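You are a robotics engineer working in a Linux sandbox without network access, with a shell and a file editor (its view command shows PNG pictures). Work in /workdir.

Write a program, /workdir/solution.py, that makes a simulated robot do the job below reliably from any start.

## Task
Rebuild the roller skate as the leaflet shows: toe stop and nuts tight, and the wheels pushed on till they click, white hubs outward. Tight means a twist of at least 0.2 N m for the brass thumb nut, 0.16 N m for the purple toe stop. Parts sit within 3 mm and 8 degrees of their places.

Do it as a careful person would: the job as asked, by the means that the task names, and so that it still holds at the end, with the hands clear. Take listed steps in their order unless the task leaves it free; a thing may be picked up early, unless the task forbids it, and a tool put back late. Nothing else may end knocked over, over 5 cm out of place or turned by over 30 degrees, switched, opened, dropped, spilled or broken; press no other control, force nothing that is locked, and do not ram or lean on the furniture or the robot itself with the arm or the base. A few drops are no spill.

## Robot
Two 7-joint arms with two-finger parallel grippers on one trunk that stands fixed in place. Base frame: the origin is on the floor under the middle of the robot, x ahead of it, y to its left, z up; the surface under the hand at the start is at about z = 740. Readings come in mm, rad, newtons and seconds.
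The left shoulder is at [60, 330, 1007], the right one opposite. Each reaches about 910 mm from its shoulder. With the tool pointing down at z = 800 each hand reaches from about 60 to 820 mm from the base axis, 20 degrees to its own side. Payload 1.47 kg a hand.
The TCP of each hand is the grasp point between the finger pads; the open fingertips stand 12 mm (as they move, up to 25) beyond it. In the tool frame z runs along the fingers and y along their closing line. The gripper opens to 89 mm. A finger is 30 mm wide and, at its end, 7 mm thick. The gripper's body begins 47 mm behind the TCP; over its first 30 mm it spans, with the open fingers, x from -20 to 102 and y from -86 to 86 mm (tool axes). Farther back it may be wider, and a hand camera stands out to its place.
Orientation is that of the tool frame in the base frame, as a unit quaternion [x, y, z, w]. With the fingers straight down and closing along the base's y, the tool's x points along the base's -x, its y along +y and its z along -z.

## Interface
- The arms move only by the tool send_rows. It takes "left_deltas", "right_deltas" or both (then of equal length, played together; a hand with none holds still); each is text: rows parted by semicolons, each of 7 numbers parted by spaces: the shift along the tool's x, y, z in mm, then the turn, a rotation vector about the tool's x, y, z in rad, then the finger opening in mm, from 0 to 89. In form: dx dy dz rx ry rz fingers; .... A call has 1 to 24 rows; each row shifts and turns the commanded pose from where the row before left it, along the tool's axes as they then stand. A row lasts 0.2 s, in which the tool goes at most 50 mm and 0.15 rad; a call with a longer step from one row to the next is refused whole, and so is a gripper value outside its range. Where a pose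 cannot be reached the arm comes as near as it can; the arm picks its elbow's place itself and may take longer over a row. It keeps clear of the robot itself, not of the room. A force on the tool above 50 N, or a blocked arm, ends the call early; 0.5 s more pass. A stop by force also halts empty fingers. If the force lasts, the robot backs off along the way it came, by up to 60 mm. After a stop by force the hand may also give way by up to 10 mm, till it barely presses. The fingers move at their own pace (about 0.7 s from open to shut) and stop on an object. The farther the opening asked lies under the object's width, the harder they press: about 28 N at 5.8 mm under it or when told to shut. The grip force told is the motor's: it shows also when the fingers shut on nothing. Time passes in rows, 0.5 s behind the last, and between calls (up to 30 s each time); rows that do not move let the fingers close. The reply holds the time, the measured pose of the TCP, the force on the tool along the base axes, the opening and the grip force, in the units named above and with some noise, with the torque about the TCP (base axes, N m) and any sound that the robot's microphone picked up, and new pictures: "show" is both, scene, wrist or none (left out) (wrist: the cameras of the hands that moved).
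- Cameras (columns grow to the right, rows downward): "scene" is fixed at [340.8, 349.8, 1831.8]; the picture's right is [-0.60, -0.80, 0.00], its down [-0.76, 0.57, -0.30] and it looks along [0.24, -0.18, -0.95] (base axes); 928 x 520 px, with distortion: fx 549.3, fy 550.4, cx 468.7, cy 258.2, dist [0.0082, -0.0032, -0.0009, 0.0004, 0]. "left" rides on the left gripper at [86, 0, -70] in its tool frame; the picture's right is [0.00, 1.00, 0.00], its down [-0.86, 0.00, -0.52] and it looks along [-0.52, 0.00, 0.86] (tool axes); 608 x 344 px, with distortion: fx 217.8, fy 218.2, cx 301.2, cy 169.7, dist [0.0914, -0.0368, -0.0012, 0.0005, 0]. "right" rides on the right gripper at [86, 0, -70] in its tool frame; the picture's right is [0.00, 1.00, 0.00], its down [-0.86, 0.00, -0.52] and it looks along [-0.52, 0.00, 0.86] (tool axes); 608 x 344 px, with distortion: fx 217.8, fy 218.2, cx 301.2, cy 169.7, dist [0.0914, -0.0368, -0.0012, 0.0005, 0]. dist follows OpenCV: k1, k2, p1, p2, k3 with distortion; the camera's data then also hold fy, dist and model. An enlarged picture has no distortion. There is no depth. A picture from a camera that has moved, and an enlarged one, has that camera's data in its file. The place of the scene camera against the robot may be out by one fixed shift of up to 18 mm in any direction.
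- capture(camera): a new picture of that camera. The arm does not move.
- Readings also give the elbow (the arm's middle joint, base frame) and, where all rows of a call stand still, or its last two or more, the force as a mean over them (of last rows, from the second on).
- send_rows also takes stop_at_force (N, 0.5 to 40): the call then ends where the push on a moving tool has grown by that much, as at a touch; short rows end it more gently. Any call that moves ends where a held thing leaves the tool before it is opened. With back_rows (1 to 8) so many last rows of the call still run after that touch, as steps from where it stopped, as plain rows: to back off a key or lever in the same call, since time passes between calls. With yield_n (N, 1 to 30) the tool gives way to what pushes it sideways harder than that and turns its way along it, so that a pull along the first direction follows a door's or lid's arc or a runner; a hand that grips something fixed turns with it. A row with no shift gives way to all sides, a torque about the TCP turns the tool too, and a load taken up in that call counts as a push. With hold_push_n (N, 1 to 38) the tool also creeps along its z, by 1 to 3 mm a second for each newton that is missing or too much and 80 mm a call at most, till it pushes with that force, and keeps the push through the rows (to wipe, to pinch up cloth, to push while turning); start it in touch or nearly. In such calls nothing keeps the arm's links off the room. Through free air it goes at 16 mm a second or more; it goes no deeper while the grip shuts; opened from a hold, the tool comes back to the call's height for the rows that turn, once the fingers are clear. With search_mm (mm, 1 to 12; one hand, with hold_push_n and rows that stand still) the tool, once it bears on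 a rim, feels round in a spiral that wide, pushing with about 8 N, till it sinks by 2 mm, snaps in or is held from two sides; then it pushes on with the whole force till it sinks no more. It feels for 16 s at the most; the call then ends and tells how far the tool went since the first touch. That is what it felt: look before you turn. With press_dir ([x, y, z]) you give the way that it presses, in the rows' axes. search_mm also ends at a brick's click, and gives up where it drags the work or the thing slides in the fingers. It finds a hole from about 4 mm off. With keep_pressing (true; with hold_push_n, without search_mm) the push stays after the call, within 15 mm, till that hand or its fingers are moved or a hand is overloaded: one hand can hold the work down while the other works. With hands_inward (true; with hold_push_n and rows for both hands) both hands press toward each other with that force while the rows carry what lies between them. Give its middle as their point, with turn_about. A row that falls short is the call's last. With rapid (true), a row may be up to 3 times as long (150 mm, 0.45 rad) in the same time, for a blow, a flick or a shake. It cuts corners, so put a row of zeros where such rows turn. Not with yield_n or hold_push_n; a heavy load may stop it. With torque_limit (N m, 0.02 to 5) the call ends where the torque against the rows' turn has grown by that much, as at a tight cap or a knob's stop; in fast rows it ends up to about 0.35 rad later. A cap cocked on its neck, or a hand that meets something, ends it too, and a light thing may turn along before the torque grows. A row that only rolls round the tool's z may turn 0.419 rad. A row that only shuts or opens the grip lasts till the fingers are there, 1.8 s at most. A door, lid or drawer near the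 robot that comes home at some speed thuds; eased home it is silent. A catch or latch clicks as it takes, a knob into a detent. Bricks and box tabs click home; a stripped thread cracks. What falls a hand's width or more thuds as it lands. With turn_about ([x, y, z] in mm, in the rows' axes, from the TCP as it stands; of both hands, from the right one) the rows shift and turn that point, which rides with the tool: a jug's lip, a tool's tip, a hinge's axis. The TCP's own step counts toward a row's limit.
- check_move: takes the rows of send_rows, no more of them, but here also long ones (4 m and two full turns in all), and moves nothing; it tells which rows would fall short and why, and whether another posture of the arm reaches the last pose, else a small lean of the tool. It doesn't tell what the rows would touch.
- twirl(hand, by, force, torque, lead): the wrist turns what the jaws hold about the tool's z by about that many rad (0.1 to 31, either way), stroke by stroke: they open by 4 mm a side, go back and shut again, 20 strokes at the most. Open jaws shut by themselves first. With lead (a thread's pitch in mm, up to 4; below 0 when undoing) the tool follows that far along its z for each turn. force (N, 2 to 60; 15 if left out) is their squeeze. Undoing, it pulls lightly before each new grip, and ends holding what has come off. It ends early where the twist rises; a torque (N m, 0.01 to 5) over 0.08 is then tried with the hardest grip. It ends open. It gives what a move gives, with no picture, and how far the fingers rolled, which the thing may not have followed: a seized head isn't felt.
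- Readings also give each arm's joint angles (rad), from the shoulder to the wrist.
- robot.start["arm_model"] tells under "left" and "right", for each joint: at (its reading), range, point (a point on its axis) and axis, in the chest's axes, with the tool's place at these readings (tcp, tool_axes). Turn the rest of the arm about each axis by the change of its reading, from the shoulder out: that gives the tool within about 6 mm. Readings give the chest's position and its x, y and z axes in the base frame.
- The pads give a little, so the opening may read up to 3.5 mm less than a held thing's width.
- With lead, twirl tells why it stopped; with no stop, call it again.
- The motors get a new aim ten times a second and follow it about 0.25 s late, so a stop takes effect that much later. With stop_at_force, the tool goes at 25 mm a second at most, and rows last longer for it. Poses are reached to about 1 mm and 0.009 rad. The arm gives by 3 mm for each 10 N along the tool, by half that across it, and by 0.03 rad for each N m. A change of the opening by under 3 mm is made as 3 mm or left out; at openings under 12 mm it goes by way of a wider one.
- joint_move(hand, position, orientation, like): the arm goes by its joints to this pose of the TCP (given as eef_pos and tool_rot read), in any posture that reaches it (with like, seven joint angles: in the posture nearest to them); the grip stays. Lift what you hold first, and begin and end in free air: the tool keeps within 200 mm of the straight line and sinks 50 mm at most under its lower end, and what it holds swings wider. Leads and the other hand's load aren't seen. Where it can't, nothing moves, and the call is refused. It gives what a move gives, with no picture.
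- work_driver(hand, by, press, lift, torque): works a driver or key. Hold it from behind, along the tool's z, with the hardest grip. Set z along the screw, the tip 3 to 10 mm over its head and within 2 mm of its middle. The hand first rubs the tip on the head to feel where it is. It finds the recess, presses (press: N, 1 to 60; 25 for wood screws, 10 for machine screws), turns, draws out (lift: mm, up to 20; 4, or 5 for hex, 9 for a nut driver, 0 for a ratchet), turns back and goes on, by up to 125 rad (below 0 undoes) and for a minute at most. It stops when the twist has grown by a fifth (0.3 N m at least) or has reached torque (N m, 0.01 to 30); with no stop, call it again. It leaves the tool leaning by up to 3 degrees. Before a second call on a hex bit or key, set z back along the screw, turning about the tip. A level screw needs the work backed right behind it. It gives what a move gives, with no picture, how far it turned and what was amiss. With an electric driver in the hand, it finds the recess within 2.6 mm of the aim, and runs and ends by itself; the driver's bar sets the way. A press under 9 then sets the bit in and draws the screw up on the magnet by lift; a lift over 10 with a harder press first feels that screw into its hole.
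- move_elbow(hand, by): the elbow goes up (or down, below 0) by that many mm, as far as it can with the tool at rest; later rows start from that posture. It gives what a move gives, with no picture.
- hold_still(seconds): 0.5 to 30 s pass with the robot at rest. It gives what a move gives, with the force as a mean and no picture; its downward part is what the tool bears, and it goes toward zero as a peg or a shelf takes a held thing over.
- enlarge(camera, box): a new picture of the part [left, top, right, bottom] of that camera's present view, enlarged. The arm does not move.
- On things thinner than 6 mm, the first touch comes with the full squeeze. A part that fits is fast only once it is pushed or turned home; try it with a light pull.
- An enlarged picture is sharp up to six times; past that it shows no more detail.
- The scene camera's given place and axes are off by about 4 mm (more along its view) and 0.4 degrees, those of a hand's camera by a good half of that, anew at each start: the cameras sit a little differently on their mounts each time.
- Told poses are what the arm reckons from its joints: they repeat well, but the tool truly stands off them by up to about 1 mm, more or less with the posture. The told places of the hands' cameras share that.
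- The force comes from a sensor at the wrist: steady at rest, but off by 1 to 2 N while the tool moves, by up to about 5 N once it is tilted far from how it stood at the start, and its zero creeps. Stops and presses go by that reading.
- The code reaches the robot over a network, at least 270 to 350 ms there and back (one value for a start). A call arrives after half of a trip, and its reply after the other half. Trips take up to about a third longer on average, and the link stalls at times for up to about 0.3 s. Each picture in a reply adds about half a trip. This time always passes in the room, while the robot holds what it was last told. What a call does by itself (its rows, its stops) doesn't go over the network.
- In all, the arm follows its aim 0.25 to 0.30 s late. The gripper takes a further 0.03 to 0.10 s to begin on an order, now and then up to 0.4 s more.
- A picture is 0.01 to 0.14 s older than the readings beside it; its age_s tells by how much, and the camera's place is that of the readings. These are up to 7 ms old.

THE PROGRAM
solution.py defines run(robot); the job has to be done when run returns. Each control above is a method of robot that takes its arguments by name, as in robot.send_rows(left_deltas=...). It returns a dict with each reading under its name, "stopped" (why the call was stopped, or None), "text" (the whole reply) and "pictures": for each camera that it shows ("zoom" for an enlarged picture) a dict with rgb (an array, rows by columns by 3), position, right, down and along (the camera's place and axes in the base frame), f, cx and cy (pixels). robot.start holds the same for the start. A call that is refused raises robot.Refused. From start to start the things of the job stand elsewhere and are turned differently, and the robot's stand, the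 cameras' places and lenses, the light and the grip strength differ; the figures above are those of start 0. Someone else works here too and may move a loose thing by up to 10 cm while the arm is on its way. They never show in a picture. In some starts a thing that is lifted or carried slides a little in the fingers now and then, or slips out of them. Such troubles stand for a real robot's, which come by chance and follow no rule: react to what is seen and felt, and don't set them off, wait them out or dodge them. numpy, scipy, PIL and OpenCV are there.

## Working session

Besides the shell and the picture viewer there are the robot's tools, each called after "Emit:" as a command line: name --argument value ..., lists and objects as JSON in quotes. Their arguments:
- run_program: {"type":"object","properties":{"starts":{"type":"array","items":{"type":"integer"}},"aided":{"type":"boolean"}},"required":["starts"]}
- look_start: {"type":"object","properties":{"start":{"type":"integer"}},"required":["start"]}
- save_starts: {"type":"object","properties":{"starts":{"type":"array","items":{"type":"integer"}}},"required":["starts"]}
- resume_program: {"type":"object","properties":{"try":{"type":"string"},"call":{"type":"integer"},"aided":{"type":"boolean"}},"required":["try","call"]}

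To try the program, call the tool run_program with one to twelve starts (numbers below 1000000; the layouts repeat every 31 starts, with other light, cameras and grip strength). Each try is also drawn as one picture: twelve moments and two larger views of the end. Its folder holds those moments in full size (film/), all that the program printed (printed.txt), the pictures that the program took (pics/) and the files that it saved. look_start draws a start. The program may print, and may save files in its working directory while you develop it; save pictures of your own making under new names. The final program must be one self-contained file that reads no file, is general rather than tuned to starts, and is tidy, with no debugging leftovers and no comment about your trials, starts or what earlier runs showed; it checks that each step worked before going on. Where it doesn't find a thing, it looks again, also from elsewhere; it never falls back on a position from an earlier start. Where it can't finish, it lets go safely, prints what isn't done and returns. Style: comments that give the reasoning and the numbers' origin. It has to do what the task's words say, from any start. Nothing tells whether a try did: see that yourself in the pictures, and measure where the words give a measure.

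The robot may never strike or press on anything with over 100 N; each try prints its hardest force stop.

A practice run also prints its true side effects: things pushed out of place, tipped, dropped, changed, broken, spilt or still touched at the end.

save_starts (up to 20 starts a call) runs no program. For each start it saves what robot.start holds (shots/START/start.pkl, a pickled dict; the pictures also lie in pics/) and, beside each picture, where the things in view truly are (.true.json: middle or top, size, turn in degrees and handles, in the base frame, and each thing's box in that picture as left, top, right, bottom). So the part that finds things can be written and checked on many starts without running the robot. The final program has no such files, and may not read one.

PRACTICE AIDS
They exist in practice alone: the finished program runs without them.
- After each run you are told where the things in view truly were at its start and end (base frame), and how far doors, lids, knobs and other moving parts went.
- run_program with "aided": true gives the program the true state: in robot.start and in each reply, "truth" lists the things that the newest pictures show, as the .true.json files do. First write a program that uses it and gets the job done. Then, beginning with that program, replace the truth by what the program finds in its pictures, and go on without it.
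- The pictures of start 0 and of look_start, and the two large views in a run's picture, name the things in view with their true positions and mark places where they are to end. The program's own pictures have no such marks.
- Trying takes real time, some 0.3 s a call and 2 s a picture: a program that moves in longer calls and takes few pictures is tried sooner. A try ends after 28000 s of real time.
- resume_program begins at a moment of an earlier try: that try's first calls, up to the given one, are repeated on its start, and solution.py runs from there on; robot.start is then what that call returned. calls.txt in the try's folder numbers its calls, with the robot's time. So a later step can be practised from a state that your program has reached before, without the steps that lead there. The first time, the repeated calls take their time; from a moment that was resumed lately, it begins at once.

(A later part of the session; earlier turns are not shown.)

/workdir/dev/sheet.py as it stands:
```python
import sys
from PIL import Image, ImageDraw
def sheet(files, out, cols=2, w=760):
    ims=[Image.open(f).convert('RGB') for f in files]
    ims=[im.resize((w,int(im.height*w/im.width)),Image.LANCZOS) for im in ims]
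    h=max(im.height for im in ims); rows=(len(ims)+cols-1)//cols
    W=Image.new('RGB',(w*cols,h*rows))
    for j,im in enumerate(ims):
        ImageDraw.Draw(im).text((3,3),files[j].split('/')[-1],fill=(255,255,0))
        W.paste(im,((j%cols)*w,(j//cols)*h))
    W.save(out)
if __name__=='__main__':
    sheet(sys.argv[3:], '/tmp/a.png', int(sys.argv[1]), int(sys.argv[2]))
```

View /workdir/start0/pics/000_scene.png

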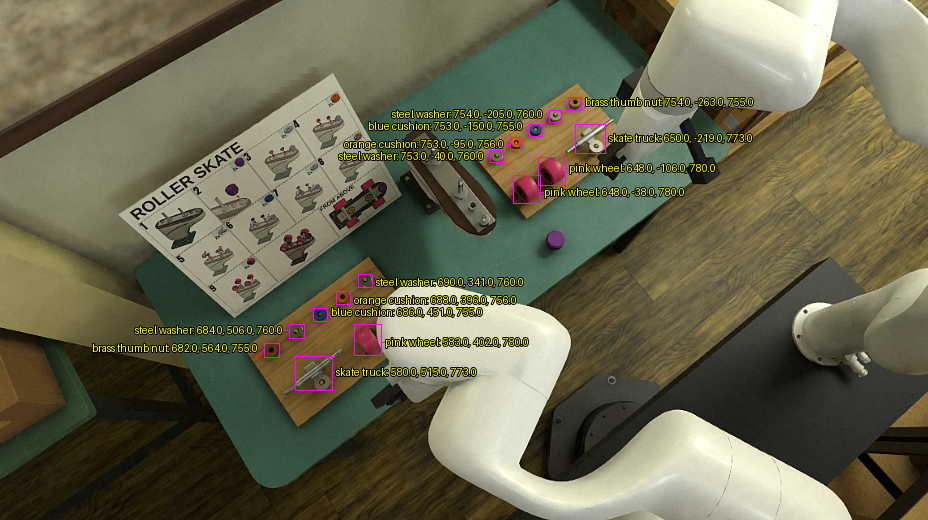

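```bash
cd /workdir; ls runs/*/pics | head -200 | tr '\n' ' '; cat runs/006_start0/calls.txt | head -60; python3 - <<'E'
import json,glob
for i in range(20):
    t=json.load(open(glob.glob(f'shots/{i}/pics/*scene.true.json')[0]))
    if i==0: print(json.dumps(t)[:1500])
E
```

```text
runs/002_start1/pics: 000_left.json 000_left.png 000_right.json 000_right.png 000_scene.json 000_scene.png  runs/003_start0/pics: 000_left.json 000_left.png 000_right.json 000_right.png 000_scene.json 000_scene.png 001_zoom.json 001_zoom.png 002_zoom.json 002_zoom.png 003_zoom.json 003_zoom.png 004_zoom.json 004_zoom.png 005_zoom.json 005_zoom.png 006_zoom.json 006_zoom.png 007_zoom.json 007_zoom.png 009_zoom.json 009_zoom.png 010_zoom.json 010_zoom.png 011_zoom.json 011_zoom.png  runs/004_start0/pics: 000_left.json 000_left.png 000_right.json 000_right.png 000_scene.json 000_scene.png 002_left.json 002_left.png 005_left.json 005_left.png 006_zoom.json 006_zoom.png 007_left.json 007_left.png 008_zoom.json 008_zoom.png 012_left.json 012_left.png 013_zoom.json 013_zoom.png 014_left.json 014_left.png 016_zoom.json 016_zoom.png  runs/005_start0/pics: 000_left.json 000_left.png 000_right.json 000_right.png 000_scene.json 000_scene.png 002_left.json 002_left.png 003_scene.json 003_scene.png 028_zoom.json 028_zoom.png 030_zoom.json 030_zoom.png 033_zoom.json 033_zoom.png 035_zoom.json 035_zoom.png 038_zoom.json 038_zoom.png 041_zoom.json 041_zoom.png 044_zoom.json 044_zoom.png 046_zoom.json 046_zoom.png 049_zoom.json 049_zoom.png 052_zoom.json 052_zoom.png 055_zoom.json 055_zoom.png 058_zoom.json 058_zoom.png 061_zoom.json 061_zoom.png 063_zoom.json 063_zoom.png 069_zoom.json 069_zoom.png 072_zoom.json 072_zoom.png  runs/006_start0/pics: 000_left.json 000_left.png 000_right.json 000_right.png 000_scene.json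 000_scene.png 005_zoom.json 005_zoom.png 007_zoom.json 007_zoom.png 010_zoom.json 010_zoom.png 012_zoom.json 012_zoom.png 016_zoom.json 016_zoom.png 018_zoom.json 018_zoom.png 023_zoom.json 023_zoom.png 024_zoom.json 024_zoom.png 025_zoom.json 025_zoom.png 030_zoom.json 030_zoom.png 032_zoom.json 032_zoom.png 038_zoom.json 038_zoom.png 043_zoom.json 043_zoom.png 046_zoom.json 046_zoom.png 048_zoom.json 048_zoom.png 1 3.6 s send_rows
2 7.9 s joint_move
3 9.4 s send_rows
4 9.8 s enlarge
5 11.6 s send_rows
6 12.0 s enlarge
7 13.8 s send_rows
8 14.2 s enlarge
9 15.7 s send_rows
10 16.1 s enlarge
11 19.5 s send_rows
12 21.6 s send_rows
13 22.0 s enlarge
14 24.3 s send_rows
15 24.7 s enlarge
16 27.9 s send_rows
17 30.2 s send_rows
18 30.6 s enlarge
19 31.1 s enlarge
20 31.7 s enlarge
21 33.6 s send_rows
22 36.2 s send_rows
23 38.2 s send_rows
24 38.6 s enlarge
25 41.1 s send_rows
26 41.5 s enlarge
27 44.0 s send_rows
28 47.7 s send_rows
29 49.5 s send_rows
30 49.9 s enlarge
31 51.8 s send_rows
32 56.8 s send_rows
33 61.0 s send_rows
34 61.3 s enlarge
35 64.9 s send_rows
36 65.3 s enlarge
37 67.0 s send_rows
38 67.3 s enlarge
{"time_s": 0.0, "things": [{"name": "steel washer", "centre": [690.0, 341.0, 760.0], "size": [27.0, 26.0, 5.0], "yaw": -88.0, "tilt": 0, "foot_top_z": [758.0, 763.0], "box": [358, 274, 372, 287]}, {"name": "orange cushion", "centre": [688.0, 396.0, 756.0], "size": [25.0, 24.0, 12.0], "yaw": -88.0, "tilt": 0, "foot_top_z": [750.0, 762.0], "box": [336, 291, 350, 304]}, {"name": "blue cushion", "centre": [686.0, 451.0, 755.0], "size": [25.0, 24.0, 11.0], "yaw": -88.0, "tilt": 0, "foot_top_z": [750.0, 761.0], "box": [313, 308, 327, 321]}, {"name": "steel washer", "centre": [684.0, 506.0, 760.0], "size": [27.0, 26.0, 5.0], "yaw": -88.0, "tilt": 0, "foot_top_z":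 [758.0, 763.0], "box": [289, 324, 304, 338]}, {"name": "skate truck", "centre": [580.0, 515.0, 773.0], "size": [56.0, 72.0, 47.0], "yaw": 2.0, "tilt": 0, "foot_top_z": [750.0, 797.0], "box": [295, 356, 332, 390]}, {"name": "steel washer", "centre": [753.0, -40.0, 760.0], "size": [27.0, 26.0, 5.0], "yaw": -90.0, "tilt": 0, "foot_top_z": [758.0, 763.0], "box": [490, 150, 503, 162]}, {"name": "orange cushion", "centre": [753.0, -95.0, 756.0], "size": [25.0, 24.0, 12.0], "yaw": -90.0, "tilt": 0, "foot_top_z": [750.0, 762.0], "box": [510, 137, 522, 149]}, {"name": "blue cushion", "centre": [753.0, -150.0, 755.0], "size": [25.0, 24.0, 11.0], "yaw": -90.0, "tilt": 0, "foot_top_z": [750.0, 761.0], "box": [529, 124, 542, 136]}, {"name": "steel washer", "centre": [754.0, -205.0, 760.0], "size": [27.0, 26.0, 5.0], "yaw": -90.0, "tilt"
```

```bash
cd /workdir; python3 dev/sheet.py 3 608 runs/005_start0/pics/0{28,30,33,35,38,41,44,46,49,52,55,58}_zoom.png; cp /tmp/a.png /tmp/b.png; python3 dev/sheet.py 3 608 runs/006_start0/pics/0{05,07,10,12,16,18,23,24,25,30,32,38}_zoom.png
```

```text
(no output)
```

View /tmp/b.png

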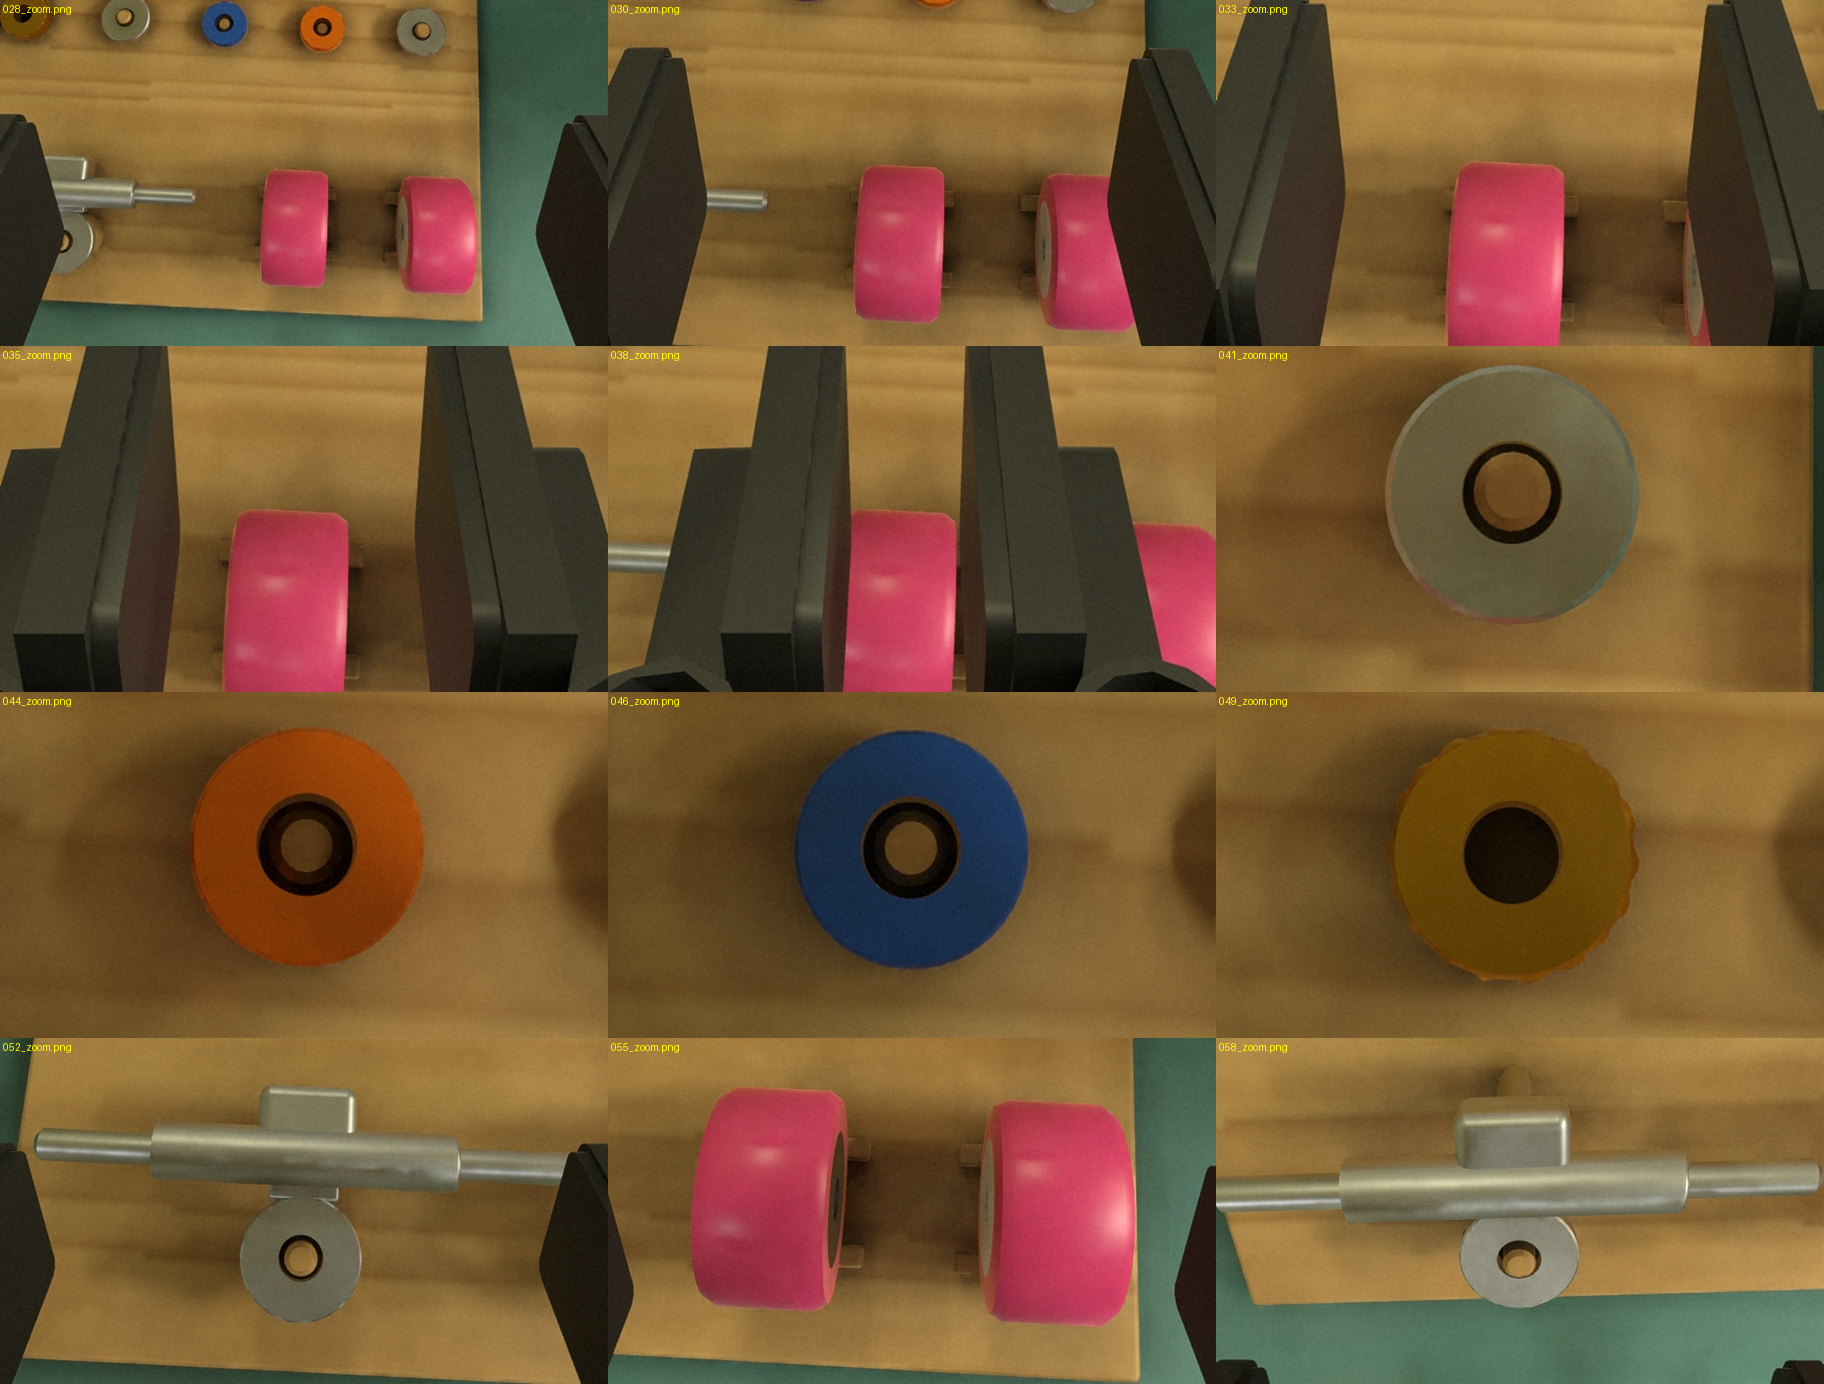

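View /tmp/a.png

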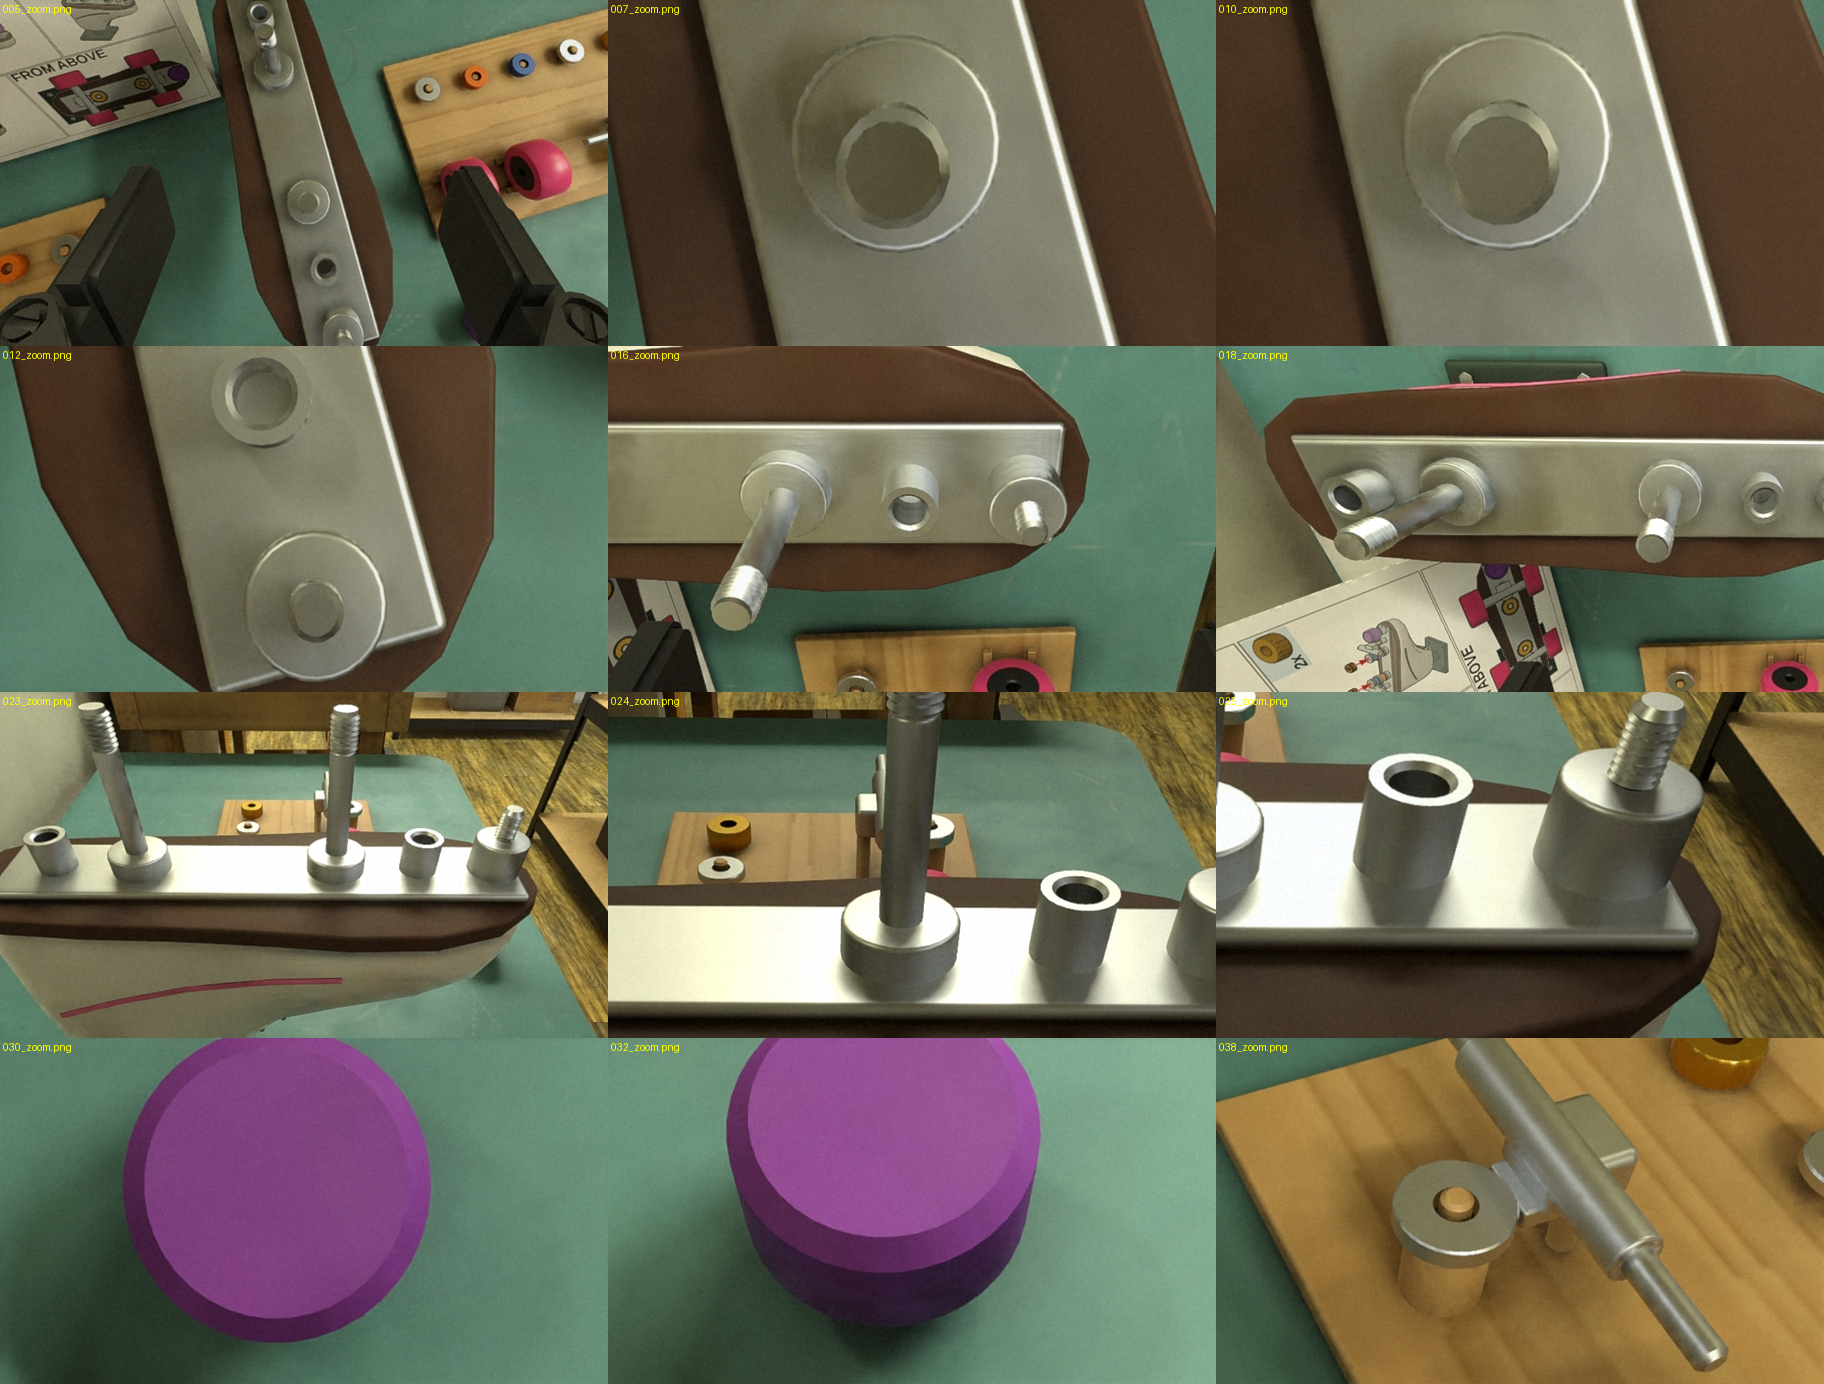

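```bash
cd /workdir; python3 - <<'E'
import pickle,numpy as np
np.set_printoptions(precision=3,suppress=True,linewidth=160)
s=pickle.load(open('shots/0/start.pkl','rb'))
print([k for k in s])
print({k:v for k,v in s['pictures']['left'].items() if k!='rgb'})
for h in('left','right'):
    m=s['arm_model'][h]
    for k,v in m.items(): print(h,k,np.array(v) if not isinstance(v,str) else v)
print(s['text'][:1500])
for i in range(20):
    s=pickle.load(open(f'shots/{i}/start.pkl','rb'))
    print(i,s['left_eef_pos'],s['right_eef_pos'],s['left_tool_rot'],s['chest position'],np.array(s['left_joint angles']),np.array(s['right_joint angles']))
E
cat runs/006_start0/printed.txt | head -60
```

```text
['stopped', 'text', 'time', 'left_eef_pos', 'left_tool_rot', 'left_wrist_force', 'left_torque', 'left_finger_gap', 'left_finger_force', 'left_joint angles', 'left_elbow', 'right_eef_pos', 'right_tool_rot', 'right_wrist_force', 'right_torque', 'right_finger_gap', 'right_finger_force', 'right_joint angles', 'right_elbow', 'chest position', 'chest axes', 'pictures', 'arm_model']
{'position': array([ 335. ,  328.4, 1200.8]), 'right': array([0.002, 1.   , 0.001]), 'down': array([ 0.856, -0.002,  0.517]), 'along': array([ 0.517,  0.   , -0.856]), 'f': 217.8, 'cx': 301.2, 'cy': 169.7, 'fy': 218.2, 'dist': array([ 0.091, -0.037, -0.001,  0.001,  0.   ]), 'model': 'radial', 'age_s': 0.049}
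left at [-1.194 -0.644  0.787  1.913  0.445  1.702  2.686]
left range [[-3.054  3.054]
 [-2.025  2.059]
 [-3.054  3.054]
 [-0.052  3.159]
 [-3.054  3.054]
 [-1.658  3.107]
 [-3.054  3.054]]
left point [[ 60.  330.    0. ]
 [ 60.  330.    0. ]
 [ -4.7 166.5 234.4]
 [ 40.8 180.4 256.6]
 [352.2 295.7 370.8]
 [352.2 295.7 370.8]
 [420.5 329.  273.8]]
left axis [[ 0.     0.    -1.   ]
 [-0.93   0.368  0.   ]
 [ 0.221  0.558 -0.8  ]
 [-0.447  0.787  0.425]
 [-0.89  -0.436 -0.131]
 [-0.439  0.898 -0.001]
 [-0.     0.001  1.   ]]
left slides [False False False False False False False]
left tcp [420.5 328.8 124. ]
left tool_axes [[-1.     0.001 -0.   ]
 [ 0.001  1.    -0.001]
 [ 0.    -0.001 -1.   ]]
right at [ 0.157  0.153  0.422  1.412 -0.063  1.592 -2.569]
right range [[-3.054  3.054]
 [-2.025  2.059]
 [-3.054  3.054]
 [-0.052  3.159]
 [-3.054  3.054]
 [-1.658  3.107]
 [-3.054  3.054]]
right point [[  60.  -330.     0. ]
 [  60.  -330.     0. ]
 [ 104.2 -323.   289.6]
 [ 147.6 -294.4  282.3]
 [ 436.7 -113.6  366.1]
 [ 436.7 -113.6  366.1]
 [ 500.5  -72.6  268.9]]
right axis [[ 0.     0.     1.   ]
 [-0.156  0.988  0.   ]
 [ 0.151  0.024  0.988]
 [-0.542  0.838  0.062]
 [ 0.84   0.542  0.019]
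 [-0.542  0.84  -0.001]
 [-0.001 -0.002 -1.   ]]
right slides [False False False False False False False]
right tcp [500.2 -72.8 119.1]
right tool_axes [[-1.     0.     0.001]
 [ 0.     1.    -0.002]
 [-0.001 -0.002 -1.   ]]
time: 0.0
left_eef_pos: [420.6, 328.7, 1131.0]
left_tool_rot: [0.0, 1.0, -0.001, 0.0]
left_wrist_force: [0.0, 0.0, 0.0]
left_torque: [0.0, 0.0, 0.0]
left_finger_gap: 88.8
left_finger_force: 0.1
left_joint angles: [-1.194, -0.644, 0.787, 1.913, 0.445, 1.702, 2.686]
left_elbow: [40.9, 179.9, 1264.1]
right_eef_pos: [500.0, -72.7, 1126.0]
right_tool_rot: [0.0, 1.0, -0.001, -0.001]
right_wrist_force: [0.0, 0.0, 0.0]
right_torque: [0.0, 0.0, 0.0]
right_finger_gap: 88.8
right_finger_force: 0.0
right_joint angles: [0.157, 0.154, 0.422, 1.412, -0.063, 1.592, -2.569]
right_elbow: [147.9, -293.9, 1289.0]
chest position: [-0.1, 0.0, 1007.0]
chest axes: [[1.0, 0.0, 0.0], [0.0, 1.0, 0.0], [0.0, 0.0, 1.0]]
0 [420.6, 328.7, 1131.0] [500.0, -72.7, 1126.0] [0.0, 1.0, -0.001, 0.0] [-0.1, 0.0, 1007.0] [-1.194 -0.644  0.787  1.913  0.445  1.702  2.686] [ 0.157  0.154  0.422  1.412 -0.063  1.592 -2.569]
1 [334.8, 204.5, 1156.4] [375.8, -110.0, 1108.2] [-0.001, 1.0, 0.0, -0.001] [0.0, 0.1, 1006.9] [ 1.176 -0.634 -0.454  1.977 -0.267  1.744 -2.384] [ 0.941 -0.321 -0.271  1.948 -0.086  1.503 -2.452]
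2 [375.4, 270.9, 1181.3] [385.4, -72.2, 1164.3] [0.0, 1.0, 0.0, 0.0] [-0.1, -0.0, 1007.1] [ 1.494 -0.761 -0.698  1.81  -0.49   1.918 -2.374] [ 0.611 -0.164  0.051  1.649  0.009  1.655 -2.473]
3 [324.1, 219.8, 1174.6] [385.2, -563.5, 1082.2] [0.001, 1.0, -0.001, 0.0] [0.1, 0.1, 1007.2] [ 1.382 -0.738 -0.527  1.929 -0.36   1.857 -2.274] [-0.827 -0.269  0.175  1.984  0.047  1.422  2.477]
4 [329.5, 211.0, 1181.1] [381.4, -569.7, 1083.0] [0.0, 1.0, 0.0, 0.0] [-0.0, 0.0, 1007.0] [ 1.196 -0.63  -0.45   1.895 -0.267  1.819 -2.388] [-0.749 -0.264  0.093  1.981  0.024  1.422  2.477]
5 [292.9, 656.2, 1120.1] [401.8, -539.4, 1110.6] [0.0, 1.0, 0.001, 0.0] [-0.0, 0.1, 1006.9] [-0.805 -0.251 -0.122  1.862 -0.03   1.527  2.218] [-0.763 -0.258  0.18   1.894  0.045  1.501  2.55 ]
6 [358.1, 158.3, 1171.9] [381.8, -568.0, 1107.0] [0.0, 1.0, 0.0, 0.0] [-0.0, 0.1, 1006.9] [ 0.852 -0.401 -0.236  1.827 -0.093  1.703 -2.519] [-0.536 -0.257 -0.086  1.904 -0.023  1.492  2.524]
7 [369.0, 279.2, 1101.0] [378.3, -98.9, 1125.0] [0.0, 1.0, 0.0, 0.0] [0.2, 0.0, 1007.2] [ 0.656 -0.595 -0.34   2.155 -0.188  1.555 -2.766] [ 0.855 -0.272 -0.188  1.864 -0.051  1.546 -2.468]
8 [322.6, 221.5, 1187.8] [378.1, -99.2, 1157.6] [0.002, 1.0, 0.003, 0.0] [-0.2, 0.1, 1007.0] [ 1.194 -0.656 -0.442  1.887 -0.278  1.855 -2.388] [ 0.841 -0.248 -0.176  1.747 -0.044  1.639 -2.475]
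9 [328.2, 214.1, 1178.8] [393.5, -551.6, 1096.4] [0.0, 1.0, -0.001, 0.0] [-0.1, 0.1, 1006.9] [ 1.396 -0.712 -0.538  1.901 -0.356  1.859 -2.274] [-0.97  -0.276  0.325  1.939  0.087  1.466  2.475]
10 [331.3, 208.9, 1160.1] [379.5, -571.2, 1118.7] [0.0, 1.0, -0.001, 0.0] [0.2, -0.0, 1006.9] [ 1.166 -0.648 -0.445  1.974 -0.265  1.758 -2.391] [-0.82  -0.253  0.147  1.868  0.037  1.524  2.461]
11 [335.9, 202.0, 1185.7] [465.2, -649.9, 1101.2] [-0.003, 1.0, 0.002, 0.002] [-0.0, -0.1, 1007.0] [ 1.093 -0.562 -0.398  1.861 -0.218  1.803 -2.435] [-0.457  0.147 -0.236  1.484  0.035  1.515  2.449]
12 [358.7, 156.2, 1138.4] [377.0, -106.4, 1188.7] [-0.001, 1.0, -0.001, -0.001] [0.0, 0.1, 1006.9] [ 0.96  -0.443 -0.314  1.95  -0.131  1.614 -2.471] [ 0.827 -0.227 -0.173  1.634 -0.038  1.733 -2.489]
13 [340.7, 192.4, 1179.7] [391.9, -554.0, 1107.4] [0.0, 1.0, 0.0, 0.0] [-0.0, 0.1, 1007.1] [ 1.276 -0.586 -0.499  1.862 -0.276  1.798 -2.356] [-0.756 -0.257  0.138  1.904  0.035  1.494  2.515]
14 [389.1, 250.3, 1106.1] [386.3, -562.4, 1092.4] [0.0, 1.0, 0.0, 0.001] [-0.2, 0.0, 1007.1] [ 1.288 -0.686 -0.695  2.059 -0.419  1.637 -2.456] [-0.775 -0.265  0.133  1.955  0.035  1.447  2.489]
15 [344.3, 187.6, 1164.5] [366.5, -587.6, 1110.0] [-0.002, 1.0, 0.001, 0.0] [0.1, 0.0, 1007.0] [ 1.103 -0.543 -0.412  1.915 -0.211  1.73  -2.426] [-0.761 -0.253  0.052  1.895  0.014  1.501  2.429]
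16 [312.3, 641.1, 1140.4] [379.4, -96.8, 1144.1] [0.0, 1.0, -0.001, 0.0] [0.1, -0.1, 1007.0] [-0.602 -0.241 -0.241  1.785 -0.054  1.59   2.304] [ 0.77  -0.248 -0.115  1.789 -0.03   1.6   -2.484]
17 [378.0, 266.9, 1098.0] [387.1, -59.3, 1178.6] [0.0, 1.0, 0.0, 0.0] [-0.0, -0.1, 1007.0] [ 0.876 -0.602 -0.473  2.135 -0.262  1.557 -2.66 ] [ 1.241 -0.133 -0.49   1.555 -0.063  1.702 -2.396]
18 [385.2, 257.0, 1105.2] [383.7, -77.1, 1093.9] [0.0, 1.0, 0.0, 0.0] [-0.2, -0.0, 1006.9] [ 0.897 -0.562 -0.476  2.091 -0.248  1.562 -2.653] [ 0.74  -0.227 -0.066  1.916 -0.014  1.452 -2.466]
19 [391.9, -1.4, 1126.1] [342.0, -439.0, 1181.0] [-0.001, 1.0, 0.0, 0.0] [0.1, -0.2, 1007.0] [ 0.606 -0.01   0.178  1.595  0.002  1.557 -2.358] [-1.033 -0.578  0.401  1.885  0.22   1.792  2.499]
go right [ 350. -400. 1130.] err [1.1 0.7 0.6] [ 2. -0. -0.] q [ 0.46 -0.66 -0.43  2.08 -0.26  1.68 -3.06] F [-0.2 -0.1  0. ] t 3.6
[ 0.11 -0.17  0.14  2.35  0.17  0.18 -0.16] 0.005675875388832795 9.138357222482548e-06
jgo left [600, 200, 1050] err [ 0.1 -0.2  0.3] [ 0.08 -1.09 -0.72] q [ 0.08 -0.17  0.17  2.35  0.19  0.18 -0.18] t 7.9
go left [ 670.  112. 1010.] err [0.3 0.5 0. ] [1.39 0.6  1.77] q [ 0.1   0.19  0.22  2.04 -0.49  0.14  0.49] F [0.2 0.6 0.3] t 9.4
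zoom [695, 109, 900] [107, 102, 489, 318] 1.64 times; it has an f, cx and cy of its own
go left [760. 109. 985.] err [0.  0.2 0. ] [-0.44  0.84  1.01] q [ 0.09  0.5   0.22  1.69 -0.47  0.2   0.4 ] F [0.  0.2 0.4] t 11.6
zoom [760, 109, 930] [257, 214, 345, 265] 6.94 times; it has an f, cx and cy of its own
go left [675. 109. 985.] err [-0.4 -0.4  0. ] [-1.75 -0.85 -1.48] q [ 0.19  0.24  0.11  2.04 -0.56  0.08  0.57] F [0.1 0.1 0.4] t 13.8
zoom [675, 109, 930] [256, 214, 344, 264] 6.95 times; it has an f, cx and cy of its own
go left [615. 109. 985.] err [0.2 0.9 0. ] [-2.85 -3.34  0.21] q [ 0.29  0.08  0.02  2.24 -0.72  0.05  0.75] F [ 0.2  0.4 -0.1] t 15.7
zoom [622, 109, 905] [240, 196, 359, 263] 5.15 times; it has an f, cx and cy of its own
go left [ 620.  170. 1000.] err [ 0.2 -0.7  0.5] [ 4.24  1.41 -2.83] q [ 0.04  0.39  0.3   1.45 -0.12  1.32 -1.22] F [ 0.2  0.2 -0.3] t 19.5
go left [630. 109. 990.] err [0.4 0.4 0.2] [ 2.83  2.83 -1.41] q [ 0.15  0.51  0.31  1.3  -0.16  1.35 -1.11] F [-0.2  0.1  0.4] t 21.6
zoom [640, 109, 915] [178, 105, 398, 229] 2.81 times; it has an f, cx and cy of its own
go left [660. 150. 990.] err [-0.9 -1.3 -0.7] [-8.49 -0.    5.66] q [ 0.09  0.57  0.29  1.22 -0.15  1.37 -1.19] F [0.  0.1 0.3] t 24.3
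zoom [730, 109, 925] [18, 26, 362, 220] 1.82 times; it has an f, cx and cy of its own
go left [ 660.  250. 1000.] err [0.6 0.3 0.6] [ 4.56 -1.97 -0.35] q [-0.64  0.69  0.57  1.46  0.86  1.42 -2.01] F [0.  0.4 0.2] t 27.9
go left [690. 240. 900.] err [-0.3  0.9 -0.4] [ 0.63  4.29 -1.27] q [-0.55  0.93  0.53  1.33  0.8   1.33 -2.09] F [0.1 0.2 0.5] t 30.2
zoom [690, 109, 915] [138, 0, 462, 168] 1.95 times; it has an f, cx and cy of its own
zoom [675, 109, 925] [242, 20, 398, 108] 3.97 times; it has an f, cx and cy of its own
zoom [620, 109, 905] [324, 54, 443, 122] 5.18 times; it has an f, cx and cy of its own
go left [ 660.  250. 1000.] err [-0.6  0.3  0.2] [-3.31 -0.35  1.97] q [-0.65  0.69  0.58  1.47  0.86  1.42 -2.01] F [-0.2  0.3  0.5] t 33.6
go left [ 500.   60. 1000.] err [ 0.2  0.  -0.8] [ 2.66 -3.73 -3.45] q [-0.5  -0.41  1.09  2.43  1.31  0.3  -1.07] F [0.2 0.2 0.1] t 36.2
go left [515. -15. 815.] err [-0.3  0.3  0. ] [ 3.25 -0.37  3.45] q [-0.1   0.78  1.03  2.29  0.84 -0.77 -1.08] F [0.2 0.2 0.2] t 38.2
zoom [525, -22, 755] [248, 192, 354, 251] 5.77 times; it has an f, cx and cy of its own
go left [450.  30. 790.] err [ 0.6 -0.7 -0.5] [-3.42  5.61  1.83] q [-0.23  0.84  1.08  2.57  0.65 -0.96 -0.93] F [-0.1  0.4  0.4] t 41.1
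zoom [525, -22, 755] [245, 81, 354, 143] 5.62 times; it has an f, cx and cy of its own
go left [ 450.  100. 1000.] err [-1.  -0.6  0.4] [ 1.93 -3.5  -1.69] q [-1.28  0.55  2.23  2.4   1.88 -0.62 -1.99] F [0.2 0.5 0.4] t 44.0
go left [ 480.  330. 1000.] err [ 1.1  1.  -0.2] [-3.38  2.76 -3.44] q [-1.9  -0.58  2.32  1.92  2.34 -1.13 -0.98] F [0.4 0.  0.1] t 47.7
go left [480. 400. 860.] err [-0.5 -0.1 -0.7] [1.32 0.05 1.98] q [-2.   -0.9   2.37  2.09  2.33 -0.77 -0.68] F [0.6 0.1 0.2] t 49.5
zoom [585, 515, 775] [288, 103, 416, 176] 4.78 times; it has an f, cx and cy of its own
go left [ 480.  330. 1000.] err [-0.1 -0.5  1.1] [-2.26  2.23 -0.22] q [-1.9  -0.58  2.31  1.92  2.35 -1.14 -0.99] F [0.3 0.3 0.3] t 51.8
go left [ 600.  250. 1100.] err [ 0.3  0.4 -0.9] [3.85 1.36 4.82] q [-1.57  1.33  1.72  2.42 -0.39  0.01 -0.92] F [0.4 0.6 0.3] t 56.8
go left [ 600.  250. 1100.] err [-1.  -0.2  0.7] [ 1.29 -3.84 -8.25] q [-1.52  1.55  1.69  2.33 -1.08  0.18 -1.97] F [0.7 0.5 0.5] t 61.0
go left [ 600.  250. 1100.] err [-0.4  0.2 -0.1] [-6.18 -3.31  3.66] q [-1.57  1.35  1.71  2.42 -0.43  0.01 -0.89] F [0.6 0.3 0.5] t 64.9
```

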